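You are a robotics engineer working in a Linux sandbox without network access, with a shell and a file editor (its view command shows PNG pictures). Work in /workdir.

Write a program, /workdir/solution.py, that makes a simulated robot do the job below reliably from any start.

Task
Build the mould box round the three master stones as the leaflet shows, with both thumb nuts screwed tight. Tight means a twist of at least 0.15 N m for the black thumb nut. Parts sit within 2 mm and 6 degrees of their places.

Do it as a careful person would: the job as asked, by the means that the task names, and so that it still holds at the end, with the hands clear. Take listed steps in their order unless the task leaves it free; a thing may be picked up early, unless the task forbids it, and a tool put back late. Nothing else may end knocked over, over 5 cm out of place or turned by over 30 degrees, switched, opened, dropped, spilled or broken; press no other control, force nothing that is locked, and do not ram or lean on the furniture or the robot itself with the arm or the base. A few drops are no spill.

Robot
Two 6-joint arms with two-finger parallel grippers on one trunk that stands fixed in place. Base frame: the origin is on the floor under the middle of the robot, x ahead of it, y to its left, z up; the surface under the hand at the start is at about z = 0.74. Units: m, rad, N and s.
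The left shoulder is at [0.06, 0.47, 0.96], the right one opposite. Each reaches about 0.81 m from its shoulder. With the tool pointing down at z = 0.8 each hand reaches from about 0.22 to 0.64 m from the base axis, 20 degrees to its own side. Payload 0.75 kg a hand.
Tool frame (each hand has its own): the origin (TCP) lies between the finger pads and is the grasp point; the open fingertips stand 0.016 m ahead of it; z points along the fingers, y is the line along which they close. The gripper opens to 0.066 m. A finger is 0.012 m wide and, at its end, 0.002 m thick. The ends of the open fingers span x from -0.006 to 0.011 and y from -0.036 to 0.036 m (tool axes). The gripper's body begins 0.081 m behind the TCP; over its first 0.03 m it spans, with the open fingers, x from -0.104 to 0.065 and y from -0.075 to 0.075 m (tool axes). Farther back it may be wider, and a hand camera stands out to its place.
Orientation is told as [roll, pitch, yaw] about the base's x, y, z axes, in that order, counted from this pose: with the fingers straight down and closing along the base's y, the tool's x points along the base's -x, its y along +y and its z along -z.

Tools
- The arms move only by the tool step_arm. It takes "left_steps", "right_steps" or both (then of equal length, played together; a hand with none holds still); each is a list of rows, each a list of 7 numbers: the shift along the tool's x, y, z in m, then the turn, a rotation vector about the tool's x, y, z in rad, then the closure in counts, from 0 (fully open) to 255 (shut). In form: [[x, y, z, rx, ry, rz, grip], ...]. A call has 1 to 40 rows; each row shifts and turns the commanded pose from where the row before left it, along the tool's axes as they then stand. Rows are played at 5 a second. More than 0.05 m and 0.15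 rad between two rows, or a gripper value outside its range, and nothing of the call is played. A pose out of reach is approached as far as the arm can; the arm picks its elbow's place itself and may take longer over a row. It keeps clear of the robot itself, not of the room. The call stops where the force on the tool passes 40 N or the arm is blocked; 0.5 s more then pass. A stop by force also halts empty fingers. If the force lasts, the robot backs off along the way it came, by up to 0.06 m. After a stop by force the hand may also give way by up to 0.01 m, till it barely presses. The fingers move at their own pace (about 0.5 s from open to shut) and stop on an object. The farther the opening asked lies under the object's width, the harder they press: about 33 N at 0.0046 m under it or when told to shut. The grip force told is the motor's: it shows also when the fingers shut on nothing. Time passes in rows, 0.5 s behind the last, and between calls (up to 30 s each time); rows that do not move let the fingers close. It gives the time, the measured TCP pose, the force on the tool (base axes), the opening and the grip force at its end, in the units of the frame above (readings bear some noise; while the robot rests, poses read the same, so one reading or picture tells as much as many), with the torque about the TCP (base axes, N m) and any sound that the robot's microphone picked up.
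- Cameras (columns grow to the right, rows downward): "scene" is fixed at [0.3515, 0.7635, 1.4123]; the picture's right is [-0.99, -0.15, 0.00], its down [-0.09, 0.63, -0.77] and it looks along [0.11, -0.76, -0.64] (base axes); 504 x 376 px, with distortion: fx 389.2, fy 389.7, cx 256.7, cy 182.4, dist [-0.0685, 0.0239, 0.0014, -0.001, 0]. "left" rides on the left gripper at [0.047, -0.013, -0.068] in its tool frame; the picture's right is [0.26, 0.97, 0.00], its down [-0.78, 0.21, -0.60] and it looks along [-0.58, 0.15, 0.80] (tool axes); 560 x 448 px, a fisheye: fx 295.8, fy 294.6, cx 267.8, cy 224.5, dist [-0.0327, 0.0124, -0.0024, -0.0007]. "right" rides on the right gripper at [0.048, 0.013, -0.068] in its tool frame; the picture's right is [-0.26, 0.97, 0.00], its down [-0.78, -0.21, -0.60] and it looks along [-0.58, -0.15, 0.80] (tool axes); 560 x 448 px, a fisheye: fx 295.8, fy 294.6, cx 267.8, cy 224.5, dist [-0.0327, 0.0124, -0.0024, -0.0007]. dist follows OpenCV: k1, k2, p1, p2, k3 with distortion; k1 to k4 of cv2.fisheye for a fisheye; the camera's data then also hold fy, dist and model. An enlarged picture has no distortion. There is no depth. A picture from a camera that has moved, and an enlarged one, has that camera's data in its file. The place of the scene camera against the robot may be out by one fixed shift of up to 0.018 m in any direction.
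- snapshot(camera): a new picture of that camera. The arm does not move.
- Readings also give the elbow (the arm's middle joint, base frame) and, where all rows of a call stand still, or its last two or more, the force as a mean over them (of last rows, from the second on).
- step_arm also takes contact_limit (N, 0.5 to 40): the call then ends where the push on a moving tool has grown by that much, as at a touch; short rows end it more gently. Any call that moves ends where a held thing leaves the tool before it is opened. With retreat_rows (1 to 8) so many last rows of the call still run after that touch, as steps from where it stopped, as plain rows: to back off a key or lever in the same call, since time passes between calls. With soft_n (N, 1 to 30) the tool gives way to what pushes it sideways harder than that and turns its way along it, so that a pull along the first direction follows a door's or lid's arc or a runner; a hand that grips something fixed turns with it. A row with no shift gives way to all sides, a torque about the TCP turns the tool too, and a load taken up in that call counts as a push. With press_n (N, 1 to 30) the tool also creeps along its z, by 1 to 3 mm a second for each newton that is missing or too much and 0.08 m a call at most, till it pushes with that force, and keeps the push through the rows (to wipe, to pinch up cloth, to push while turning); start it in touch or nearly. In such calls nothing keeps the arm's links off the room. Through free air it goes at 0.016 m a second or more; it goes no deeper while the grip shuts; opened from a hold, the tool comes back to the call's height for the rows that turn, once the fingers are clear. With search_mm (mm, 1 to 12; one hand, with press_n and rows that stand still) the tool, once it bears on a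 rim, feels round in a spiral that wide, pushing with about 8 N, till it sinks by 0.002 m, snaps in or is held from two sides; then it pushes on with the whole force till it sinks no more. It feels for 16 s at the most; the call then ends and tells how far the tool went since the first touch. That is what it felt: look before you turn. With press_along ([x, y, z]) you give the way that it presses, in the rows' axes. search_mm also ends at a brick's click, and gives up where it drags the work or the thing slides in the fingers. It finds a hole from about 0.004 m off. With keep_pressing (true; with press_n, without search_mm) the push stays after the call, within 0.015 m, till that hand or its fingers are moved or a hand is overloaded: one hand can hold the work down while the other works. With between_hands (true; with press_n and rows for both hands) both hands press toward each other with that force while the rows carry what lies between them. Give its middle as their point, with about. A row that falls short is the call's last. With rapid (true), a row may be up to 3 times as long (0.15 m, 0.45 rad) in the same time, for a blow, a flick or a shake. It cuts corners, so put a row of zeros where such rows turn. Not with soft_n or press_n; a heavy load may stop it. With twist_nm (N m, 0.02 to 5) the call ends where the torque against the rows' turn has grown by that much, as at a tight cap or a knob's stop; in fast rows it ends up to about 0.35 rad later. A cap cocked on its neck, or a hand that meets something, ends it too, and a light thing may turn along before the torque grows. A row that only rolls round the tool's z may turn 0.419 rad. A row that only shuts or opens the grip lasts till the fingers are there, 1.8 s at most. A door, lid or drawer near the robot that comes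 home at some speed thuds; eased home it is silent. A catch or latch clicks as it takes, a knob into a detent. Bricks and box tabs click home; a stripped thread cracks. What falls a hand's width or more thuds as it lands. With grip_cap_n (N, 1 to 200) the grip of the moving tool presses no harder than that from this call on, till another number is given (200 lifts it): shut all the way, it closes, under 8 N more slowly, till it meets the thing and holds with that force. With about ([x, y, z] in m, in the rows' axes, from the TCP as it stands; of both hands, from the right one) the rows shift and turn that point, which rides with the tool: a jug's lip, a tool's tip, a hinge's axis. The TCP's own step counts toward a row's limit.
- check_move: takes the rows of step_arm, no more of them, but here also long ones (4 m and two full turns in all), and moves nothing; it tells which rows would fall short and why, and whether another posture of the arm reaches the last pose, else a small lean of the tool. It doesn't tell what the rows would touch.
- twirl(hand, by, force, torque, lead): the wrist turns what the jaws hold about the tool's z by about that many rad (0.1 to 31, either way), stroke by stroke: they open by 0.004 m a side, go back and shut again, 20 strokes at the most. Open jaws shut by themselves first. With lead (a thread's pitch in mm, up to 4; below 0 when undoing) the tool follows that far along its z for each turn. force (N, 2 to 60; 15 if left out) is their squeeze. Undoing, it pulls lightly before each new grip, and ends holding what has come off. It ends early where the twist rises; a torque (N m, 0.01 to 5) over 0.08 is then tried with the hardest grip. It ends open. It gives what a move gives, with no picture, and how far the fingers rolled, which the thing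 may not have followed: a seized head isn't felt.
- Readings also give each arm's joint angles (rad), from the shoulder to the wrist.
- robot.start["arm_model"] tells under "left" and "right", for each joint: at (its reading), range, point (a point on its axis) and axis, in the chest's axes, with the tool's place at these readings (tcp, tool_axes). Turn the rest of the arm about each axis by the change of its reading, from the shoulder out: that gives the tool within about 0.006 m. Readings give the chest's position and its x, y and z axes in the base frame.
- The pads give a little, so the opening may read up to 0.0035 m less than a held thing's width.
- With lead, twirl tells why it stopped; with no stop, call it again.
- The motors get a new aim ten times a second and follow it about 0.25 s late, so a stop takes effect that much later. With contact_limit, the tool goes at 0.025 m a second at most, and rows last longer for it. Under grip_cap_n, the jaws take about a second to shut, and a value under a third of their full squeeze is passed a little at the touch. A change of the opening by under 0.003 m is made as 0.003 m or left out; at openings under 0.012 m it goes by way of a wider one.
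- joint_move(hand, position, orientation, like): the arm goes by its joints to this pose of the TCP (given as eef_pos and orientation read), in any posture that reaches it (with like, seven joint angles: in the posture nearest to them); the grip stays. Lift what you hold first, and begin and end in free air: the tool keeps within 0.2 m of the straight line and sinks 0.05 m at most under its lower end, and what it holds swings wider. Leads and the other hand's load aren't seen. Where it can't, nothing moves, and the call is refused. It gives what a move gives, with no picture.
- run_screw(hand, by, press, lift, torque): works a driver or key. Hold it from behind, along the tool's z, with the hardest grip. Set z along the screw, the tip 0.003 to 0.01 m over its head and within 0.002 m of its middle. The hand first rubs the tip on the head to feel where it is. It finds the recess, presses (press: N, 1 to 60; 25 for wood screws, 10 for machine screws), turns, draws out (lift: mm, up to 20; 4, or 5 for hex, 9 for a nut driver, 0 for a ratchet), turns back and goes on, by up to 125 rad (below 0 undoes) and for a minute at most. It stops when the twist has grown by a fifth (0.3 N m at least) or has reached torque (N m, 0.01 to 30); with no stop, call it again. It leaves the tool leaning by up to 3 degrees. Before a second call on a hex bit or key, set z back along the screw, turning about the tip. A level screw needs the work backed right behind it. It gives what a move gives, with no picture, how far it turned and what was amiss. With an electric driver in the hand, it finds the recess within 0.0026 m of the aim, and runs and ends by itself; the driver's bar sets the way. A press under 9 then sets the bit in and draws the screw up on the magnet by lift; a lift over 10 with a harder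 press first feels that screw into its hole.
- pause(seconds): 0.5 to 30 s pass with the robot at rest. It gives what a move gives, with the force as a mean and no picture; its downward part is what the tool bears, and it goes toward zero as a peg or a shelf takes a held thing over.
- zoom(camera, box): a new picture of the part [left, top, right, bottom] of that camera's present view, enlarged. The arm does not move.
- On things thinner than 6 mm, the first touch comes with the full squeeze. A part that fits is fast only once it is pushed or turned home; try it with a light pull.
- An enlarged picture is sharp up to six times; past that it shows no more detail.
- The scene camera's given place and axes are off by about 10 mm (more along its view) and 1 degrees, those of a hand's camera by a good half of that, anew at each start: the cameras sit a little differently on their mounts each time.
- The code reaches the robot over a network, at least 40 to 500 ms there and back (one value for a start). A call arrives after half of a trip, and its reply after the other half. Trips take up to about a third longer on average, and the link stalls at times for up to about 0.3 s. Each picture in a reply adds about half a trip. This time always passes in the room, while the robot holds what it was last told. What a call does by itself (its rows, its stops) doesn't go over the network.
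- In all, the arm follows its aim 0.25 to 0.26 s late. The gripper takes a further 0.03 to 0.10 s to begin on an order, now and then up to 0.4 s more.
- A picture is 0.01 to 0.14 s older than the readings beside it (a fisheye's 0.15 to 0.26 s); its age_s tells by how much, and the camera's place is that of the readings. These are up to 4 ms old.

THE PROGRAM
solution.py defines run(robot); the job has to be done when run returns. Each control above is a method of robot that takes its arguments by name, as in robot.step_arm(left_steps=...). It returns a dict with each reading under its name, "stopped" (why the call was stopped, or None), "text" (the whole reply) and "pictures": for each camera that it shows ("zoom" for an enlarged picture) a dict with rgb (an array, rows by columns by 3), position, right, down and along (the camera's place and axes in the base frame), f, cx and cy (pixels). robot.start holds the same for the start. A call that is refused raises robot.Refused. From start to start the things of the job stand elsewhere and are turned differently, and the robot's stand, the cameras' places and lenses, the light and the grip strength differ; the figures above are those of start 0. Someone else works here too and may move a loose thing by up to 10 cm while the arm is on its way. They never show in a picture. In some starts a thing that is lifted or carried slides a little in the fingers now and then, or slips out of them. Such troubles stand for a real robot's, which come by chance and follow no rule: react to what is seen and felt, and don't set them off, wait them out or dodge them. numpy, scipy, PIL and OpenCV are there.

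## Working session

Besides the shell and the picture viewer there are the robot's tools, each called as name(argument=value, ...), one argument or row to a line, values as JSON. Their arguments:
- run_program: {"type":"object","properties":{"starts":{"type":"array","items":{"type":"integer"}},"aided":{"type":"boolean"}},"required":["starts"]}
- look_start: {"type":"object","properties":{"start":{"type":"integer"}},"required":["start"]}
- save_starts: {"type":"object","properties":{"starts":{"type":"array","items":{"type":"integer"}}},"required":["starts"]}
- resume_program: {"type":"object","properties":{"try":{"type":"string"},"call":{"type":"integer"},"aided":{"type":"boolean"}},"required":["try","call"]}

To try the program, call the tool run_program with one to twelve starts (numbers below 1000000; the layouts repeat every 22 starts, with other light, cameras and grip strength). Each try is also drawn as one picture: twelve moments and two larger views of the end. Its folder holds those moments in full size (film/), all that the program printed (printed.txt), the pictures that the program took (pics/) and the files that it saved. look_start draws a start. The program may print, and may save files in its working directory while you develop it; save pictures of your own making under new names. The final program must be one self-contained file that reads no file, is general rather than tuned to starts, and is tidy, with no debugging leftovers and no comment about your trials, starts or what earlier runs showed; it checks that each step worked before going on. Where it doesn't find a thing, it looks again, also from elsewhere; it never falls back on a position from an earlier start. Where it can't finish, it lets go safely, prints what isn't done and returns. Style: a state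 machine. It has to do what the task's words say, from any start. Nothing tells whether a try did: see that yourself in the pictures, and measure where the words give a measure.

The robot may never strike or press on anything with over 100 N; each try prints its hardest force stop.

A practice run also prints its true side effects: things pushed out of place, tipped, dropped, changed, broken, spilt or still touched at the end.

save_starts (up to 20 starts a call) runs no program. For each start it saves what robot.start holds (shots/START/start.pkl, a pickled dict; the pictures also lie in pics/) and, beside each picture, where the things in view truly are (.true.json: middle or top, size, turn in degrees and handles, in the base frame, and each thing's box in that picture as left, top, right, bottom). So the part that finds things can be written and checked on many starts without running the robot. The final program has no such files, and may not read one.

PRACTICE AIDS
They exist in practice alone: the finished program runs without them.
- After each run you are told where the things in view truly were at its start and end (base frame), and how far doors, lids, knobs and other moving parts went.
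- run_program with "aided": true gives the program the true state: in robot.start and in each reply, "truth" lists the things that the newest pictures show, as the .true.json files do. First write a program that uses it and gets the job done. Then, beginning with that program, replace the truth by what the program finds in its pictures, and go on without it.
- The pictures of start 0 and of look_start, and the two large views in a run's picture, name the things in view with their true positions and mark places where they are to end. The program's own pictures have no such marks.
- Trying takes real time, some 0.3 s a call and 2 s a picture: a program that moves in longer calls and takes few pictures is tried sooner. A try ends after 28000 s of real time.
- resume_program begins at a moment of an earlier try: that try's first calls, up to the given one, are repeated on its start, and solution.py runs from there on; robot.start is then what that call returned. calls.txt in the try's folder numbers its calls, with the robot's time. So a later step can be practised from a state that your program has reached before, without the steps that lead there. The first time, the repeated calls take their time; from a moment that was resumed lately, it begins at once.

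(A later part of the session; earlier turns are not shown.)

```bash
cd /workdir; ls; wc -l src/*; ls runs | tail -20
```

```text
dev
mont.py
pics
runs
shots
solution.py
src
start0
tools_truth.py
   123 src/a_math.py
   105 src/b_shapes.py
   270 src/c_vision.py
    82 src/d_kin.py
   193 src/e_parts.py
    78 src/f_calib.py
    85 src/g_arm.py
   195 src/h_find.py
   115 src/i_rig.py
    71 src/j_space.py
   215 src/k_bench.py
   254 src/l_plan.py
   238 src/m_skills.py
   350 src/n_job.py
  2374 total
028_start11
029_start12
029_start14
029_start16
029_start17
029_start18
029_start5
029_start7
030_start23
030_start25
030_start27
030_start28
030_start30
030_start34
030_start36
030_start37
030_start38
030_start39
030_start40
030_start41
```

```bash
cd /workdir; cat src/n_job.py
```

```text
# ---------------------------------------------------------------- the job

# Where the hands look first: a point in the base's frame on the hand's own side, distance, lean and turn.
SURVEY = (((0, 0.05), 0.24, 20, -20), ((-0.12, 0.08), 0.24, 0, 40), ((-0.09, 0.33), 0.24, 0, -20), ((0.06, 0.37), 0.24, 20, 20))
EASY_REACH, DRAW = 0.545, 25 * MM
MOST_TURNS, MOST_SETBACKS, MOST_TRIES, MOST_SWEEPS, MOST_ROUNDS = 9, 20, 8, 3, 300


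class Job:
    """The state machine: each state does one thing, checks it and returns the state that follows."""

    def __init__(self, robot):
        self.rig = Rig(robot)
        self.bench = Bench(self.rig)
        self.hands = Hands(self.rig, self.bench)
        self.random = np.random.default_rng(0)
        self.leg = self.stroke = None
        self.setbacks = self.sweeps = self.rounds = self.draws = 0

    def run(self, state):
        while state:
            checkpoint(self, state)  #D
            try:
                state = state()
            except (Setback, self.rig.robot.Refused) as setback:
                log("SETBACK", setback)  #D
                print("Setback:", setback)
                self.setbacks += 1
                state = self.recover if self.setbacks < MOST_SETBACKS + 5 else None
        self.report()

    # ------------------------------------------------------------ looking

    def find_base(self):
        """Looks for the base from above with each hand."""
        rig, bench = self.rig, self.bench
        first = bench.board is None
        for y, arm in product((0.12, 0.0, 0.2), rig.free_arms()):
            arm.opening = FULL_OPENING
            self.hands.visit(arm, natural(arm, [0.36, y * arm.sign, 1.0], 0, 30 * DEG * arm.sign))
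            view = rig.picture(arm)
            rig.align_fingers(arm, view)
            view.blind |= dark_areas(view)
            clearness, place = search_base(view)
            log("base", clearness, place)  #D
            if clearness > 0.25:
                rig.calibration.x[:3] = place
                rig.calibration.doubt_base(10 * MM, 3 * DEG)
                if first:
                    bench.lay_out()
                if bench.locate(arm, view, whole_kit=first):
                    return self.survey if first else self.choose
                if first:
                    bench.board = None
        raise Setback("the base is not to be seen")

    def survey(self):
        """Looks the bench over with each hand, which also tells how the arms' readings are off."""
        bench = self.bench
        for arm in self.rig.arms:
            for (x, y), distance, lean, turn in (((0, 0.03), 0.33, 0, 0), *SURVEY):
                view = self.hands.look(arm, apply(bench.base, [x, y * arm.sign, 0]), distance, lean, turn * arm.sign)
                if view and bench.locate(arm, view, whole_kit=True) and distance < 0.3:
                    bench.scan(arm, view, KINDS)
        return self.choose

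    def check_base(self):
        """Measures afresh where the base stands, after it may have been moved."""
        self.rig.calibration.doubt_base(4 * MM, 2 * DEG)
        for arm in sorted(self.rig.free_arms(), key=lambda arm: arm.parked):
            view = self.hands.look(arm, apply(self.bench.base, [0, 0.04 * arm.sign, 0]), 0.26, 10, -20 * arm.sign)
            if view and self.bench.locate(arm, view):
                self.bench.scan(arm, view, KINDS)
                return self.choose
        return self.find_base

    def search(self):
        """Looks at the likeliest place for a missing part."""
        bench = self.bench
        point = bench.next_cell()
        for arm in sorted(self.rig.arms, key=lambda arm: -arm.sign * point[1] - 0.1 * (not arm.parked)):
            view = self.hands.look(arm, point, 0.24, self.random.uniform(0, 25), self.random.uniform(-50, 50))
            if view:
                bench.locate(arm, view)
                bench.scan(arm, view, KINDS)
                break
        return self.choose

    # ------------------------------------------------------------ building

    def choose(self):
        """Picks what to do next for the first step that isn't done."""
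        bench, seats = self.bench, self.bench.open_step()
        self.rounds += 1
        if self.leg and self.leg.arm.part:
            return self.carry
        if self.setbacks >= MOST_SETBACKS or self.rounds > MOST_ROUNDS or any(part.tries > MOST_TRIES for part in bench.parts):
            return self.withdraw
        if bench.astray:
            return self.check_base
        if bench.missing() and bench.unseen.any():
            return self.search
        if not seats:
            return self.choose_nut
        if seats[0].kind is CONE and norm(self.draw_due()) > DRAW / 2:
            return self.draw_base
        self.leg = seats[0].kind in WALLS and clearing_leg(bench) or next_leg(bench, seats, self.random)
        if self.leg and self.leg.cost < NO_WAY:
            return self.approach
        log("NO WAY", self.leg and self.leg.part.T)  #D
        if self.leg:
            bench.lose(self.leg.part, self.leg.part.T[:3, 3])
        bench.unseen[:] = True
        self.sweeps += 1
        return self.search if self.sweeps <= MOST_SWEEPS else self.withdraw

    def draw_due(self):
        """What is left of the way by which a base that stands at the arms' full stretch is to come nearer."""
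        first = self.bench.board[:3, 3]
        toward = (np.mean([arm.link.shoulder for arm in self.rig.arms], 0) - first) * [1, 1, 0]
        return (first + DRAW * unit(toward) - self.bench.base[:3, 3]) * (first[0] > EASY_REACH and self.draws < 3)

    def draw_base(self):
        """Draws the base nearer by its rim."""
        bench, hands, shift = self.bench, self.hands, self.draw_due() * [1, 1, 0]
        self.draws += 1
        rim, things = bench.base @ RIM_PLACE, [thing for thing in bench.things() if thing.shape is not BASE_SHAPE]
        cost = sum(Station(bench, RIM, T, things).tables for T in (rim, shifted(rim, shift))) + RIM.hold_costs[:, None]
        if not np.isfinite(cost.min()):
            return self.choose
        arm, hold, turn = np.unravel_index(cost.argmin(), cost.shape)
        arm, tool = self.rig.arms[arm], RIM_PLACE @ RIM.turns[turn] @ RIM.holds[hold]
        log("draw", arm.side, tool, cost.min(), shift * 1e3)  #D
        arm.opening = RIM.opening
        hands.visit(arm, raised(bench.base @ tool, 0.045))
        for height in (0.012, 0):
            hands.located_view(arm)
            hands.close_in(arm, *(raised(bench.base @ tool, height + above) for above in (0.009, 0)))
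        self.rig.set_fingers(arm, 0, grip_cap_n=HARD_GRIP)
        log("width", arm.width * 1e3)  #D
        hands.check_hold(arm, RIM)
        start = arm.tool
        self.rig.line(arm, shifted(start, shift - MM * Z), free=False, pace=3 * MM)
        log("drawn", between(start, arm.tool) * UNITS, arm.width * 1e3)  #D
        self.rig.calibration.x[:2] += between(start, arm.tool)[:2]
        hands.let_go(arm, RIM.opening)
        return self.check_base

    def approach(self):
        """Goes over the part and makes sure that it lies as the carry was planned."""
        leg, bench = self.leg, self.bench
        arm, part, kind = leg.arm, leg.part, leg.part.kind
        log("leg", arm.side, kind.name, leg.start, "to", leg.station.seat and leg.station.seat.name, leg.hold, leg.cost)  #D
        arm.opening = kind.opening
        self.hands.visit(arm, raised(leg.start @ leg.hold, 0.045))
        view = self.hands.located_view(arm)
        if kind not in WALLS and not part.seat:
            bench.scan(arm, view, [each for each in KINDS if each.material == kind.material])
        if part.T is not None and not self.hands.sight(arm, part, view, spread(2, (2, 2, 3))):
            part.tries += 1
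            bench.lose(part, part.T[:3, 3])
        if part.T is None or not part.seat and bench.take_as_seated(part):
            return self.choose
        planned, leg.start = leg.start, alike(kind, part.T, leg.start)
        change = between(planned, leg.start)
        return self.choose if norm(change[:3]) > 10 * MM or norm(change[3:]) > 12 * DEG else self.grasp

    def grasp(self):
        """Takes the part and lifts it."""
        leg = self.leg
        arm, part, tool = leg.arm, leg.part, leg.start @ leg.hold
        self.hands.close_in(arm, raised(tool, 0.03), tool)
        self.hands.take_hold(arm, part, leg.start)
        self.hands.lift(arm, 0.05)
        self.hands.gauge(arm, 0)
        return self.carry

    def carry(self):
        """Brings the part over its place, turned so that the arm does best with the hold that it has."""
        leg, bench = self.leg, self.bench
        arm, kind, station = leg.arm, leg.part.kind, leg.station
        place = bench.seat_pose(station.seat) if station.seat else station.T
        cost = hold_costs(arm, kind, place, inv(arm.grip)[None], bench.things())[0]
        if not np.isfinite(cost.min()):
            cost = hold_costs(arm, kind, place, leg.hold[None], bench.things())[0]
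        leg.goal = place @ kind.turns[cost.argmin()]
        height = (station.seat.rims[0] if station.seat else 0) + 0.018
        self.hands.visit(arm, shifted(leg.goal, height * Z) @ inv(arm.grip))
        if station.seat and kind in WALLS:
            self.hands.post_witness(arm, leg.goal)
        return self.insert if station.seat else self.lay_down

    def lay_down(self):
        """Leaves the part on the board, or a wall in its rack, for another hold."""
        arm, part, goal, hands = self.leg.arm, self.leg.part, self.leg.goal, self.hands
        hands.gauge(arm)
        if part.kind in WALLS:
            hands.settle(arm, shifted(goal, (RACK_HEIGHT + 2.5 * MM) * Z), 0.5 * MM)
            hands.feel_in(arm, goal, RACK_HEIGHT, (0, 1.2, 2.2, 3.2))
        self.rig.line(arm, shifted(goal, -1.5 * MM * Z) @ inv(arm.grip), free=False)
        hands.let_go(arm, part.kind.opening)
        part.sureness = 0.0
        return self.choose

    def insert(self):
        """Works the part into its seat, measuring afresh before each go."""
        leg, bench, hands = self.leg, self.bench, self.hands
        arm, kind, seat = leg.arm, leg.part.kind, leg.station.seat
        for attempt in range(MOST_TRIES + 1):
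            self.rig.calibration.doubt_base(1 * MM, 0.3 * DEG)
            hands.gauge(arm, 0.035 if attempt < 2 else 0)
            goal = alike(kind, bench.seat_pose(seat), leg.goal)
            aside, low, high = misfit(kind, arm.tool @ arm.grip, goal)
            log("INSERT", attempt, np.array([aside, low, high]) * 1e3, between(goal, arm.tool @ arm.grip) * UNITS)  #D
            if high < min(seat.rims[-1] / 2, 4 * MM) + (kind in STONES) * min(attempt, 4) * 0.4 * MM and aside < 6 * MM:
                return self.release
            rim = max((rim for rim in seat.rims if rim < high + 2.5 * MM), default=0)
            if attempt == MOST_TRIES:
                raise Setback(f"the {kind.name} doesn't go in")
            if not rim:
                hands.push_home(arm, goal)
            elif kind is LONG:
                hands.heel_in(arm, goal, 1.5 + 0.5 * (attempt % 4))
                hands.push_home(arm, goal)
            elif kind in STONES:
                hands.heel_in(arm, goal, 1.5 * (attempt > 0))
                if hands.height(arm, goal) < rim - 2.5 * MM or hands.feel_in(arm, goal, rim, (2,)):
                    hands.push_home(arm, goal)
            else:
                hands.settle(arm, shifted(goal, (rim + (2.5 + 0.4 * attempt) * MM) * Z), 0.5 * MM)
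                if low > rim + 9 * MM:
                    continue
                if not hands.feel_in(arm, goal, rim, (0, 1.2, 2.2)):
                    self.rig.line(arm, shifted(goal, (rim + 5.5 * MM) * Z) @ inv(arm.grip))
                elif rim == seat.rims[-1]:
                    hands.push_home(arm, goal)

    def release(self):
        """Lets the part go and looks whether it sits."""
        leg, bench = self.leg, self.bench
        arm, part, seat = leg.arm, leg.part, leg.station.seat
        self.hands.let_go(arm, part.kind.opening)
        self.rig.calibration.doubt_base(0.4 * MM, 0.15 * DEG)
        eye, cov = (self.hands.witness, HELD_WALL / 2) if self.hands.witness else (arm, spread(1.5, (3, 3, 1)))
        part.T = alike(part.kind, bench.seat_pose(seat), part.T)
        view = self.hands.located_view(eye)
        part.T = alike(part.kind, bench.seat_pose(seat), part.T)
        if self.hands.sight(eye, part, view, cov):
            bench.take_as_seated(part)
        else:
            bench.lose(part, part.T[:3, 3])
        return self.choose

    # ------------------------------------------------------------ screwing the nuts tight

    def choose_nut(self):
        """Takes a hand over the next nut that isn't tight."""
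        nut = next((nut for nut in self.bench.of_kind(NUT) if not nut.tight), None)
        if nut is None:
            return self.withdraw
        self.stroke = stroke = best_stroke(self.bench, nut)
        log("stroke", stroke.arm.side, stroke.tools[0], stroke.step * (len(stroke.tools) - 1) / DEG)  #D
        stroke.arm.opening = NUT.opening
        self.hands.visit(stroke.arm, raised(self.bench.seat_pose(nut.seat) @ stroke.tools[0], 0.04))
        return self.turn_nut

    def turn_nut(self):
        """Turns the nut on by a stroke, or until it resists; then it is wrenched in short strokes until it holds firm."""
        stroke, rig, hands = self.stroke, self.rig, self.hands
        arm = stroke.arm
        rig.calibration.doubt_base(1 * MM, 0.3 * DEG)
        hands.located_view(arm)
        truth(self.bench, NUT, stroke.nut.T)  #D
        tools = stroke.poses(self.bench.seat_pose(stroke.nut.seat))
        hands.close_in(arm, tools[0])
        rig.set_fingers(arm, 0, grip_cap_n=HARD_GRIP if stroke.peaks else NUT_GRIP)
        if not grips(arm, NUT):
            return self.check_nut
        free = np.median(stroke.free_twists)
        if stroke.peaks:
            done, twists = hands.wrench(arm, tools[1:7], 1, free + AMPLE_TWIST)
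        else:
            done, twists = hands.wrench(arm, tools[1:], 4 if stroke.nut.turned < FREE_TURN else 2, free + FIRM_TWIST)
        stroke.note(done, twists)
        if stroke.held_firm() or stroke.turned > MOST_TURNS * 2 * np.pi:
            return self.check_nut
        rig.set_fingers(arm, NUT.opening)
        rig.follow(arm, arm.joints_for(tools[done - 1::-1]))
        return self.turn_nut

    def check_nut(self):
        """Lets the nut go and looks whether it has come down its stud."""
        arm, nut, bench = self.stroke.arm, self.stroke.nut, self.bench
        self.hands.let_go(arm, NUT.opening)
        self.rig.calibration.doubt_base(1 * MM, 0.3 * DEG)
        view = self.hands.located_view(arm)
        place = bench.seat_pose(nut.seat)
        nut.T, nut.tries = shifted(place, -NUT_TRAVEL / 2 * Z), nut.tries + 2
        shown = self.hands.sight(arm, nut, view, spread((1.5, 1.5, 3), 1))
        log("NUT", self.stroke.turned / 2 / np.pi, np.array(self.stroke.peaks) * 100, shown, between(place, nut.T) * UNITS)  #D
        nut.local = inv(bench.base) @ nut.T
        nut.tight = self.stroke.held_firm() and (nut.T[2, 3] < place[2, 3] - NUT_TRAVEL / 3 or nut.tries > 2)
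        if not nut.tight and not shown:
            bench.lose(nut, place[:3, 3])
        return self.choose

    # ------------------------------------------------------------ when things go wrong, and the end

    def recover(self):
        """Gets the hands clear; a part that is still held gets another go, and is then taken back."""
        leg, bench = self.leg, self.bench
        for arm in self.rig.arms:
            if arm.part and not grips(arm, arm.part.kind):
                part, arm.part = arm.part, None
                near = [T for T in (leg.start, leg.goal) if T is not None and norm((T - arm.tool @ arm.grip)[:2, 3]) < 0.015]
                bench.lose(part, arm.tool[:3, 3])
                part.T, part.sureness = near[0] if near and part.kind in WALLS else None, 0.0
            if arm.part:
                leg.setbacks += 1
                if leg.setbacks == 2:
                    for stone in bench.stones_under(leg.station.seat) if leg.station.seat else ():
                        stone.seat, stone.sureness = None, 0.0
                    leg.station = leg.source
                if leg.setbacks < 4:
                    self.hands.lift(arm, 0.05)
                    return self.check_base if bench.astray else self.carry
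                self.hands.set_down(arm)
            elif not arm.parked and arm.tool[2, 3] < BASE_TOP + 0.12:
                self.hands.let_go(arm, min(max(arm.opening, arm.width + 12 * MM), FULL_OPENING))
        if self.setbacks >= MOST_SETBACKS:
            return self.withdraw
        return self.find_base if bench.board is None else self.check_base

    def withdraw(self):
        """Takes both hands clear."""
        for arm in sorted(self.rig.arms, key=lambda arm: arm.parked):
            self.hands.park(arm)
        return None

    def report(self):
        seats = [seat for step in self.bench.steps for seat in step]
        undone = [f"the {seat.name} is not in place" for seat in seats if not self.bench.occupant(seat)]
        undone += [f"the {nut.seat.name} is not tight" for nut in self.bench.of_kind(NUT) if nut.seat and not nut.tight]
        print("Not done: " + "; ".join(undone) if undone else "The mould box is built and both nuts are tight.")


def run(robot):
    job = Job(robot)
    job.run(job.find_base)
```

```bash
cd /workdir; cat src/l_plan.py src/m_skills.py
```

```text
# ---------------------------------------------------------------- planning

SURE_GAP, LEAST_GAP = 8 * MM, 2 * MM
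LEG_COST, SEAT_COST, NO_WAY = 2.0, 1.5, 1e3


def natural(arm, position, lean=0.0, turn=0.0):
    """A tool pose that leans away from the shoulder, or in a direction turned from that."""
    return pose(position, about_z(heading(np.asarray(position) - arm.link.shoulder) + turn) @ about_y(-lean) @ TOOL_DOWN)


def raised(tools, height):
    """Tool poses lifted as nearly upward as the open fingers allow."""
    closing = tools[..., :3, 1]
    lifted = tools.copy()
    lifted[..., :3, 3] += height * unit(Z - closing * closing[..., 2:])
    return lifted


def hold_costs(arm, kind, T, holds, things):
    """What it costs an arm to take or set down a part at T, for each hold and each turn that leaves it alike."""
    tools = (T @ kind.turns)[None] @ holds[:, None]
    cost = ramp(np.abs(tools[..., 2, 1]), 0, 0.65) + ramp(-tools[..., 2, 2], 0.75, 0.35)
    for height, weight in ((0, 1), (0.05, 0.2)):
        cost = cost + weight * arm.link.strain(arm.joints_for(raised(tools, height)))
    open_ = np.isfinite(cost)
    balls = hand_balls(kind.opening)
    gap = np.min([gaps(carry(raised(tools[open_], height), balls), things) for height in (0, 0.01, 0.022, 0.04)], 0)
    gap[:, balls[:, 2] > 10 * MM] += 3 * MM
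    cost[open_] += 2 * ramp(gap.min(1), SURE_GAP, LEAST_GAP)
    own = gaps(carry(shifted(holds, Z), BODY_BALLS), [Thing(kind.shape, pose(Z))]).min(1)
    return cost + ramp(own, SURE_GAP, LEAST_GAP)[:, None]


class Station:
    """A pose at which a part can rest among some things, with what each hold of each arm costs there."""

    def __init__(self, bench, kind, T, things, seat=None):
        self.T, self.seat = T, seat
        self.tables = np.array([hold_costs(arm, kind, T, kind.holds, things) for arm in bench.rig.arms])
        self.costs = self.tables.min(2)


def station_of(bench, part):
    return Station(bench, part.kind, part.T, bench.things([part]), part.seat)


def seat_station(bench, seat):
    """A seat as a station; a hold that is askew won't do there."""
    station = Station(bench, seat.kind, bench.seat_pose(seat), bench.things([bench.occupant(seat)]), seat)
    station.costs[:, np.abs(seat.kind.holds[:, 2, 1]) > 0.01] = np.inf
    return station


def free_spots(bench, kind):
    """Stations at which a part can be laid on the board between the base and the robot."""
    if kind in WALLS:
        return []
    if kind is CONE:
        turns = [about_z(angle * DEG) @ about_y(79 * DEG) for angle in range(0, 360, 45)]
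    else:
        turns = [about_z(angle * DEG) for angle in ((0,) if kind.round else (0, 30, 60, 90, 120, 150))]
    things, spots = bench.things(), []
    for y, R in product((0, 0.04, 0.08, 0.12, 0.16, 0.31, 0.36, -0.04, -0.08, -0.12, -0.16, -0.22, -0.3), turns):
        T = resting_poses(kind, bench.board[:3, :3] @ R, apply(bench.board, [-0.132, y, 0])[:2], bench.slabs()[:1])[0]
        if gaps(carry(shifted(T, 12 * MM * Z), load_balls(kind, pose())), things).min() > 6 * MM:
            spots.append(Station(bench, kind, T, things))
    return spots


class Leg:
    """One carry: the arm, the part, the tool's pose on the part, the part's pose as taken, and where it goes."""

    def __init__(self, arm, part, hold, start, source, station, cost):
        self.arm, self.part, self.hold, self.start = arm, part, hold, start
        self.source, self.station, self.cost = source, station, cost
        self.goal, self.setbacks = None, 0


def first_leg(bench, part, start, goal, stops, hold_cost):
    """The first carry of the cheapest chain from one station to another, with the cost of the whole chain."""
    stations = [start, goal] + [stop for stop in stops if stop.seat is None or stop.seat is not goal.seat]
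    costs = np.array([station.costs for station in stations])
    legs = costs[:, None] + costs[None] + hold_cost
    links = legs.min((2, 3)) + LEG_COST + SEAT_COST * np.array([station.seat is not None for station in stations])
    rest = np.where(np.arange(len(stations)) == 1, 0, np.inf)
    for _ in range(3):
        rest = np.minimum(rest, (links + rest).min(1))
    total = links[0] + rest
    stop = 1 + total[1:].argmin()
    arm, hold = np.unravel_index(legs[0, stop].argmin(), legs.shape[2:])
    taken = start.T @ part.kind.turns[start.tables[arm, hold].argmin()]
    return Leg(bench.rig.arms[arm], part, part.kind.holds[hold], taken, start, stations[stop], min(total[stop], NO_WAY))


def next_leg(bench, seats, random):
    """Shares the parts out among the seats of a step and gives the carry to do now, the hardest first."""
    due = []
    for kind in dict.fromkeys(seat.kind for seat in seats if not bench.occupant(seat)):
        own = [seat for seat in seats if seat.kind is kind and not (kind is NUT and bench.occupant(seat))]
        parts = [part for part in bench.of_kind(kind) if part.T is not None and not (kind is NUT and part.seat)]
        goals = [seat_station(bench, seat) for seat in own]
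        spots, legs, costs = None, {}, np.zeros((len(parts), len(own)))
        for i, part in enumerate(parts):
            start = station_of(bench, part)
            bias = kind.hold_costs + random.random((2, len(kind.holds))) * min(0.7 * part.tries, 3)
            for j, goal in enumerate(goals):
                if part.seat is not goal.seat:
                    legs[i, j] = first_leg(bench, part, start, goal, [], bias)
                    if legs[i, j].cost > 7:
                        spots = free_spots(bench, kind) if spots is None else spots
                        stops = [stop for stop in goals if kind is not NUT and bench.is_free(stop.seat, part)]
                        legs[i, j] = first_leg(bench, part, start, goal, spots + stops, bias)
                    if not bench.occupant(goal.seat) and not bench.is_free(goal.seat, part):
                        legs[i, j].cost = NO_WAY
                    costs[i, j] = legs[i, j].cost
        log("costs", kind.name, costs)  #D
        due += [legs[i, j] for i, j in zip(*linear_sum_assignment(costs)) if not bench.occupant(own[j])]
    return max(due, key=lambda leg: leg.cost * (leg.cost < NO_WAY), default=None)


def clearing_leg(bench):
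    """A carry that takes a nut from where the walls, once in place, would keep the hands off it; or None."""
    walls = [part for part in bench.parts if part.kind in WALLS]
    built = [Thing(seat.kind.shape, bench.seat_pose(seat)) for step in bench.steps for seat in step if seat.kind in WALLS]
    for nut in bench.of_kind(NUT):
        def cost_then(T):
            return (Station(bench, NUT, T, bench.things([nut, *walls]) + built).costs + NUT.hold_costs).min()

        if nut.T is not None and not nut.seat and cost_then(nut.T) > 4:
            start = station_of(bench, nut)
            legs = [first_leg(bench, nut, start, spot, [], NUT.hold_costs + cost_then(spot.T)) for spot in free_spots(bench, NUT)]
            leg = min(legs, key=lambda leg: leg.cost, default=None)
            if leg and leg.cost < min(cost_then(nut.T) + LEG_COST, NO_WAY):
                return leg
    return None


# Twists beyond that of a nut that runs freely, and the turn for which it is sure to run freely.
FIRM_TWIST, AMPLE_TWIST, FREE_TURN = 0.16, 0.3, 5.6 * 2 * np.pi


class Stroke:
    """A clockwise turn of a nut: the arm, the tool's poses in the frame of the nut's seat, and what repeating it has done."""

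    def __init__(self, arm, nut, first, sweep):
        self.arm, self.nut, self.home = arm, nut, nut.T[:3, 3]
        angles, self.step = np.linspace(0, sweep, int(sweep / (7 * DEG)) + 2, retstep=True)
        self.tools = np.array([pose(-3 * MM * Z, R) @ first for R in about_z(-angles)])
        self.turned, self.free_twists, self.peaks = 0.0, [0.03] * 3, []

    def poses(self, place):
        """The tool's poses on a nut at its place; they bear down a little, and take back what the base has crept."""
        crept = (place[:3, 3] - self.home) * [1, 1, 0]
        shift = -crept * min(0.4, 1.5 * MM / (norm(crept) + 1e-9)) - MM * Z
        return np.array([shifted(place @ tool, share * shift) for tool, share in zip(self.tools, np.linspace(0, 1, len(self.tools)))])

    def note(self, steps, twists):
        """Takes in how far a stroke went and what it felt."""
        peak = max(twists) - np.median(self.free_twists)
        self.peaks = self.peaks + [peak] if peak > FIRM_TWIST else []
        self.turned += steps * self.step
        self.nut.turned += steps * self.step
        if self.nut.turned < FREE_TURN and not self.peaks:
            self.free_twists += twists

    def held_firm(self):
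        """Whether the nut has withstood an ample twist on a second try, or the fingers have slipped round it again and again."""
        return len(self.peaks) >= 4 or max(self.peaks[1:], default=0) > AMPLE_TWIST


def best_stroke(bench, nut):
    """The longest stroke on a nut that comes easily to either arm."""
    T = shifted(bench.seat_pose(nut.seat), -3 * MM * Z)
    tables, best = Station(bench, NUT, T, bench.things([nut])).tables, (-np.inf, None)
    for arm, table in zip(bench.rig.arms, tables):
        for hold, costs in zip(NUT.holds, table):
            q = arm.joints_for(T @ NUT.turns @ hold)
            for first in np.flatnonzero(np.isfinite(costs)):
                turns = (first - np.arange(19)) % len(costs)
                smooth = np.isfinite(costs[turns[1:]]) & (np.abs(np.diff(q[turns], axis=0)).max(1) < 0.4)
                for count in range(3, 1 + np.r_[smooth, False].argmin()):
                    met = costs[turns[:count + 1]]
                    merit = np.log(count) - 0.3 * met.mean() - 0.1 * met.max() - abs(hold[0, 2])
                    if merit > best[0]:
                        best = merit, (arm, nut, NUT.turns[first] @ hold, 10 * count * DEG)
    if best[1] is None:
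        raise Setback("no hand has room to turn the nut")
    return Stroke(*best[1])


def eased(start, goal):
    """Joint readings along a straight way that begins and ends slowly."""
    count = int(np.abs((goal - start) / [0.07, 0.07, 0.09, 0.13, 0.13, 0.13]).max() * 1.4) + 1
    share = np.arange(1, count + 1) / count
    return start + (goal - start) * (share - 0.45 * np.sin(2 * np.pi * share) / (2 * np.pi))[:, None]


def free_path(arm, goal, things, other):
    """Joint readings from here to the goal that clear everything, with the shoulder raised as far as it takes."""
    balls = hand_balls(max(arm.width, arm.opening))
    if arm.part:
        balls = np.vstack([balls, load_balls(arm.part.kind, arm.grip)])
    limbs = limb_balls(other.link, other.q, other.width)
    if other.part:
        limbs = np.vstack([limbs, carry(other.tool, load_balls(other.part.kind, other.grip))])

    def clearance(path):
        tools = np.array([arm.pose_at(q) for q in path])
        near = [ball_gap(limb_balls(arm.link, q, arm.width), limbs) - 0.01 for q in path[::3]]
        return min(gaps(carry(tools, balls), things).min(), *near)

    due = min(0.016, clearance([arm.q]) - MM, clearance([goal]) - MM)
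    best = -np.inf, None
    for before, after in ((0, 0), (0.07, 0.07), (0.14, 0.14), (0.22, 0.22), (0.35, 0.15), (0.15, 0.35), (0.4, 0.4)):
        corners = [arm.q, arm.q - before * np.eye(6)[1], goal - after * np.eye(6)[1], goal]
        path = np.vstack([eased(a, b) for a, b in zip(corners, corners[1:]) if a is arm.q or norm(a - b)])
        gap = clearance(np.vstack([path, (path[1:] + path[:-1]) / 2]))
        if gap >= due:
            return path
        best = max(best, (gap, path), key=lambda each: each[0])
    return best[1] if best[0] > min(due, 3 * MM) else None


SIGHT_LINE = about_y(-12 * DEG) @ Z
WISHES = np.array(list(product(np.arange(-25, 51, 12.5), np.arange(-80, 81, 20)))) * DEG


def vantages(arm, point, distance, things):
    """Tool poses, one for each lean and turn, whose camera has a point in view; and what they cost."""
    offset = arm.nominal_mount[:3, 3] + SIGHT_LINE * distance
    tools = np.array([natural(arm, point, *wish) @ pose(-offset) for wish in WISHES])
    room = gaps(carry(tools, hand_balls(FULL_OPENING)), things).min(1)
    return tools, arm.link.strain(arm.joints_for(tools)) + ramp(room, 0.019, 0.012)


def vantage(arm, point, distance, things, lean=0.0, turn=0.0):
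    """A tool pose whose camera has a clear view of a point, leaning and turned about as wished; or None."""
    tools, cost = vantages(arm, point, distance, things)
    cost += (((WISHES - [lean, turn]) / [0.3, 0.6]) ** 2).sum(1)
    return tools[cost.argmin()] if np.isfinite(cost.min()) else None


def side_view(arm, kind, T, things, limbs):
    """A tool pose whose camera sees the face of a wall at T, with the other arm's limbs out of the way; or None."""
    tools, cost = map(np.concatenate, zip(*(vantages(arm, T[:3, 3], distance, things) for distance in (0.25, 0.32))))
    corners = apply(T, box_corners(-kind.half, kind.half))
    for i in np.flatnonzero(np.isfinite(cost)):
        eye = apply(tools[i], arm.nominal_mount[:3, 3])
        hidden = [ball_gap(np.c_[np.linspace(corner, eye, 20), np.zeros(20)], limbs) < 0 for corner in corners]
        cost[i] += 6 * (1 - abs(unit(T[:3, 3] - eye) @ T[:3, 1])) + 5 * norm(T[:3, 3] - eye) + 3 * np.mean(hidden)
        cost[i] += ramp(ball_gap(limb_balls(arm.link, arm.joints_for(tools[i]), FULL_OPENING), limbs), 0.07, 0.04)
    return tools[cost.argmin()] if np.isfinite(cost.min()) else None

# ---------------------------------------------------------------- the moves that the job is made of

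HAND_BOX = (120, 40, 420, 340)
HARD_GRIP, NUT_GRIP = 200, 20
KEPT_GRIP, SLID_GRIP = spread(0.4, 0.5), spread((3, 0.6, 3), (1.2, 6, 1.2))
HELD_WALL = spread((4, 0.5, 3), (0.6, 3, 0.2))


def squared(grip):
    """A part's pose in the tool's frame, once the pads have centred it and turned it to face them."""
    axis = np.cross(grip[:3, 1], Y)
    turn = pose(FINGERTIP, rot(unit(axis) * np.arcsin(min(norm(axis), 1)))) @ pose(-FINGERTIP)
    grip = turn @ grip
    return shifted(grip, -grip[1, 3] * Y)


def tipped(kind, goal, end, height, inward, rise, sway=0.0, swing=0.0):
    """A part near its place: one end of its foot is up, inward and aside; the other is `rise` higher and `swing` aside."""
    length, pivot = 2 * kind.half[0], np.array([end * kind.half[0], 0, -kind.half[2]])
    R = about_z(swing * MM / length) @ about_y(end * rise * MM / length)
    return goal @ pose(pivot + np.array([-end * inward, sway, height]) * MM, R) @ pose(-pivot)


def grips(arm, kind):
    """Whether the fingers stand as far apart as a part of this kind is wide."""
    return -min(5 * MM, 0.6 * kind.width) < arm.width - kind.width < 4 * MM


class Hands:
    """Travelling, looking, taking hold and letting go."""

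    def __init__(self, rig, bench):
        self.rig, self.bench = rig, bench
        self.witness = None

    def travel(self, arm, tool):
        """Takes the tool to a pose through free air."""
        self.rig.sync(arm)
        goal = arm.joints_for(tool)
        path = None if np.isnan(goal).any() else free_path(arm, goal, self.bench.things(), self.rig.other(arm))
        if path is None:
            raise Setback(f"the {arm.side} arm finds no free way")
        arm.parked, self.witness = False, None
        self.rig.follow(arm, path)

    def lift(self, arm, height):
        """Raises the hand that far, or as far as the arm reaches."""
        for share in (1, 0.7, 0.4):
            if arm.link.bend(arm.joints_for(raised(arm.tool, share * height))) > 0.2:
                return self.rig.line(arm, raised(arm.tool, share * height))

    def park(self, arm):
        if not arm.parked:
            self.travel(arm, natural(arm, [0.28, 0.42 * arm.sign, 1.0]))
            arm.parked = True

    def visit(self, arm, tool):
        """Gets the other arm out of the way and travels."""
        self.park(self.rig.other(arm))
        self.travel(arm, tool)

    def look(self, arm, point, distance, lean=0.0, turn=0.0):
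        """A picture of a point with the fingers open, or None if the arm can't get a view of it."""
        tool = vantage(arm, point, distance, self.bench.things(), lean * DEG, turn * DEG)
        if tool is None:
            return None
        arm.opening = FULL_OPENING
        self.visit(arm, tool)
        view = self.rig.picture(arm)
        if arm.finger_fits < 2:
            self.rig.align_fingers(arm, view)
        return view

    def post_witness(self, arm, goal):
        """Has the other hand's camera watch a wall from the side, since the hand that holds it sees it edge on."""
        other, T = self.rig.other(arm), arm.tool @ arm.grip
        limbs = np.vstack([limb_balls(arm.link, q, arm.width) for q in (arm.q, arm.joints_for(goal @ inv(arm.grip)))])
        tool = side_view(other, arm.part.kind, nudged(goal, between(goal, T) / 2), self.bench.things(), limbs[~np.isnan(limbs[:, 0])])
        log("witness", tool)  #D
        if tool is not None:
            other.opening = FULL_OPENING
            self.travel(other, tool)
            self.witness = other

    def located_view(self, arm):
        """A picture by a hand's camera, with the calibration corrected by it."""
        view = self.rig.picture(arm)
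        self.bench.locate(arm, view)
        if self.bench.astray:
            raise Setback("the base is not where it was")
        return view

    def close_up(self, arm, view, T, kind):
        """An enlarged picture round a part that shows in a view."""
        pixels = view.project(apply(T, kind.shape.corners))
        half = np.clip(0.7 * np.ptp(pixels, axis=0).max() + 15, 70, 150)
        middle = np.clip((pixels.min(0) + pixels.max(0)) / 2, half, np.array([view.width, view.height]) - half)
        return self.rig.picture(arm, np.r_[middle - half, middle + half])

    def sight(self, arm, part, view, cov):
        """Measures where a part lies that is not held; tells whether it showed."""
        views = [view] if part.kind in WALLS else [view, self.close_up(arm, view, part.T, part.kind)]
        hiders = self.bench.things([part]) + self.bench.hand_things()
        T, score = refine(views, part, hiders, part.T[:3, 3], turned(cov, part.T[:3, :3]))
        log("sight", part.kind.name, between(part.T, T) * UNITS, score)  #D
        if score > 0.27:
            part.T = T
        truth(self.bench, part.kind, part.T)  #D
        return score > 0.27

    def check_hold(self, arm, kind):
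        if not grips(arm, kind):
            raise Setback(f"the {kind.name} is not in the fingers")

    def close_in(self, arm, *tools):
        """Takes the open fingers through poses to where they are to shut."""
        self.rig.line(arm, *tools)
        for within in (1.5, 2, 2.5, 3):
            if norm(between(arm.tool, tools[-1])[:3]) < within * MM:
                break
            self.rig.line(arm, tools[-1])
        log("close in", between(tools[-1], arm.tool) * UNITS)  #D

    def take_hold(self, arm, part, T):
        """Shuts the fingers on a part at T."""
        self.rig.set_fingers(arm, 0, grip_cap_n=HARD_GRIP)
        log("width", arm.width * 1e3)  #D
        arm.part, arm.grip = part, squared(inv(arm.tool) @ T)
        part.T = part.seat = None
        part.tries += 1
        self.check_hold(arm, part.kind)

    def gauge(self, arm, margin=0.035):
        """Measures where the base is and how the part sits in the fingers: as it did, or slid, if that fits better."""
        self.check_hold(arm, arm.part.kind)
        view = self.located_view(arm)
        if arm.part.kind not in WALLS:
            views = [view, self.rig.picture(arm, HAND_BOX)]
            kept, slid = self.fit_grip(arm, views, arm.grip, KEPT_GRIP), self.fit_grip(arm, views, squared(arm.grip), SLID_GRIP)
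            grip, score = slid if slid[1] > kept[1] + margin else kept
        elif self.witness:
            grip, score = self.fit_grip(arm, [self.located_view(self.witness)], squared(arm.grip), turned(HELD_WALL, arm.grip[:3, :3]))
        else:
            return
        log("gauge", between(arm.grip, grip) * UNITS, score)  #D
        if score > 0.25:
            arm.grip = grip
        truth(self.bench, arm.part.kind, arm.tool @ arm.grip)  #D

    def fit_grip(self, arm, views, grip, cov):
        """The held part's pose in the tool's frame as the views show it, and how well it fits."""
        tool = arm.tool
        hiders = self.bench.things() + [thing for thing in self.bench.hand_things() if thing.shape is not arm.part.shape]
        T, score = refine(views, Thing(arm.part.shape, tool @ grip), hiders, apply(tool, FINGERTIP), turned(cov, tool[:3, :3]))
        return inv(tool) @ T, score

    def settle(self, arm, goal, within):
        """Brings the held part to a pose, in as many short moves as the joints' friction makes necessary."""
        for _ in range(4):
            self.rig.line(arm, goal @ inv(arm.grip))
            aside, low, high = misfit(arm.part.kind, arm.tool @ arm.grip, goal)
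            log("settle", np.array([aside, low, high]) * 1e3)  #D
            if aside < within and low > -1.2 * MM and high < 2.5 * MM:
                break

    def press(self, arm, poses, depth=4 * MM):
        """Takes the held part through poses while the shoulder alone aims that much lower."""
        path = arm.joints_for(np.array(poses) @ inv(arm.grip))
        path[1:, 1] += depth / norm((arm.tool[:3, 3] - arm.link.shoulder)[:2])
        self.rig.follow(arm, path, free=False)

    def height(self, arm, goal):
        """How far the held part's foot is above its place, at its highest."""
        return misfit(arm.part.kind, arm.tool @ arm.grip, goal)[2]

    def heel_in(self, arm, goal, sway):
        """Sets one end of the held part into its hollow, slides it to the hollow's end and lowers the other."""
        kind, held_at = arm.part.kind, inv(arm.grip)
        inward, beyond = (5, 2.5) if kind in WALLS else (3, 1)
        lead = apply(held_at, FINGERTIP if kind in WALLS else arm.nominal_mount[:3, 3])[0]
        end = min((1, -1), key=lambda end: arm.link.strain(arm.joints_for(tipped(kind, goal, end, 5, inward, 7) @ held_at))
                  - 0.5 * end * np.sign(lead))
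        at = partial(tipped, kind, goal, end)
        wag = np.array([0, 0.5, 1, 0.5, 0, -0.5, -1, -0.5, 0] if sway else [0]) * sway
        self.settle(arm, at(7.5, inward, 7), 0.8 * MM)
        self.press(arm, [at(height, inward, 7) for height in (5, 1, 1)], 0)
        log("  dip", np.array(misfit(kind, arm.tool @ arm.grip, goal)) * 1e3)  #D
        if sway:
            self.press(arm, [at(1, inward, 7, aside) for aside in wag], 1 * MM)
            log("  wag", np.array(misfit(kind, arm.tool @ arm.grip, goal)) * 1e3)  #D
        slide = [at(0.5, x, 7) for x in np.linspace(inward, -beyond, 4)[1:]]
        self.press(arm, [*slide, at(0, -beyond, 4.5), *(at(0, -beyond, 3, 0, aside) for aside in wag), goal], 2 * MM)
        log("  heel", np.array(misfit(kind, arm.tool @ arm.grip, goal)) * 1e3)  #D

    def feel_in(self, arm, goal, rim, radii):
        """Presses the held part on a rim, and circles there until it sinks; tells whether it did."""
        T = shifted(goal, (rim - MM) * Z)
        for radius in radii:
            circle = [shifted(T, point) for point in ring(radius * MM, radius * MM, 0, 8)] if radius else []
            self.press(arm, [T, T, *circle, *circle[:1], T])
            log("  feel", radius, np.array(misfit(arm.part.kind, arm.tool @ arm.grip, goal)) * 1e3)  #D
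            if self.height(arm, goal) < rim - 2.5 * MM:
                return True
        return False

    def push_home(self, arm, goal):
        """Takes the held part straight down to its place and presses it there."""
        height = self.height(arm, goal)
        self.press(arm, [shifted(goal, h * Z) for h in np.r_[np.arange(height, 0, -4 * MM), 0, 0]], 3 * MM)
        log("  home", np.array(misfit(arm.part.kind, arm.tool @ arm.grip, goal)) * 1e3)  #D

    def wrench(self, arm, tools, stride, limit):
        """Turns the gripped nut through poses, a few at a time, until the twist passes a limit; gives their count and the twists."""
        twists = []
        for first in range(0, len(tools), stride):
            self.rig.follow(arm, arm.joints_for(tools[first:first + stride]), free=False)
            twists.append(-arm.torque @ arm.tool[:3, 2])
            if twists[-1] > limit:
                break
        log("twists", np.array(twists) * 100, arm.width * 1e3)  #D
        return min(len(twists) * stride, len(tools)), twists

    def set_down(self, arm):
        """Lowers the held part until it meets something, and lets go of it there."""
        part, drop = arm.part, apply(arm.tool @ arm.grip, arm.part.shape.corners)[:, 2].min() - TABLE_Z
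        with suppress(Stop):
            self.rig.play(arm, arm.rows(shifted(arm.aim, -drop * Z)), contact_limit=12)
        self.let_go(arm, part.kind.opening)
        self.bench.lose(part, part.T[:3, 3])

    def let_go(self, arm, opening):
        """Opens the fingers and lifts them clear."""
        self.rig.set_fingers(arm, opening)
        part, arm.part = arm.part, None
        if part:
            part.T = arm.tool @ arm.grip
        self.lift(arm, 0.045)
```

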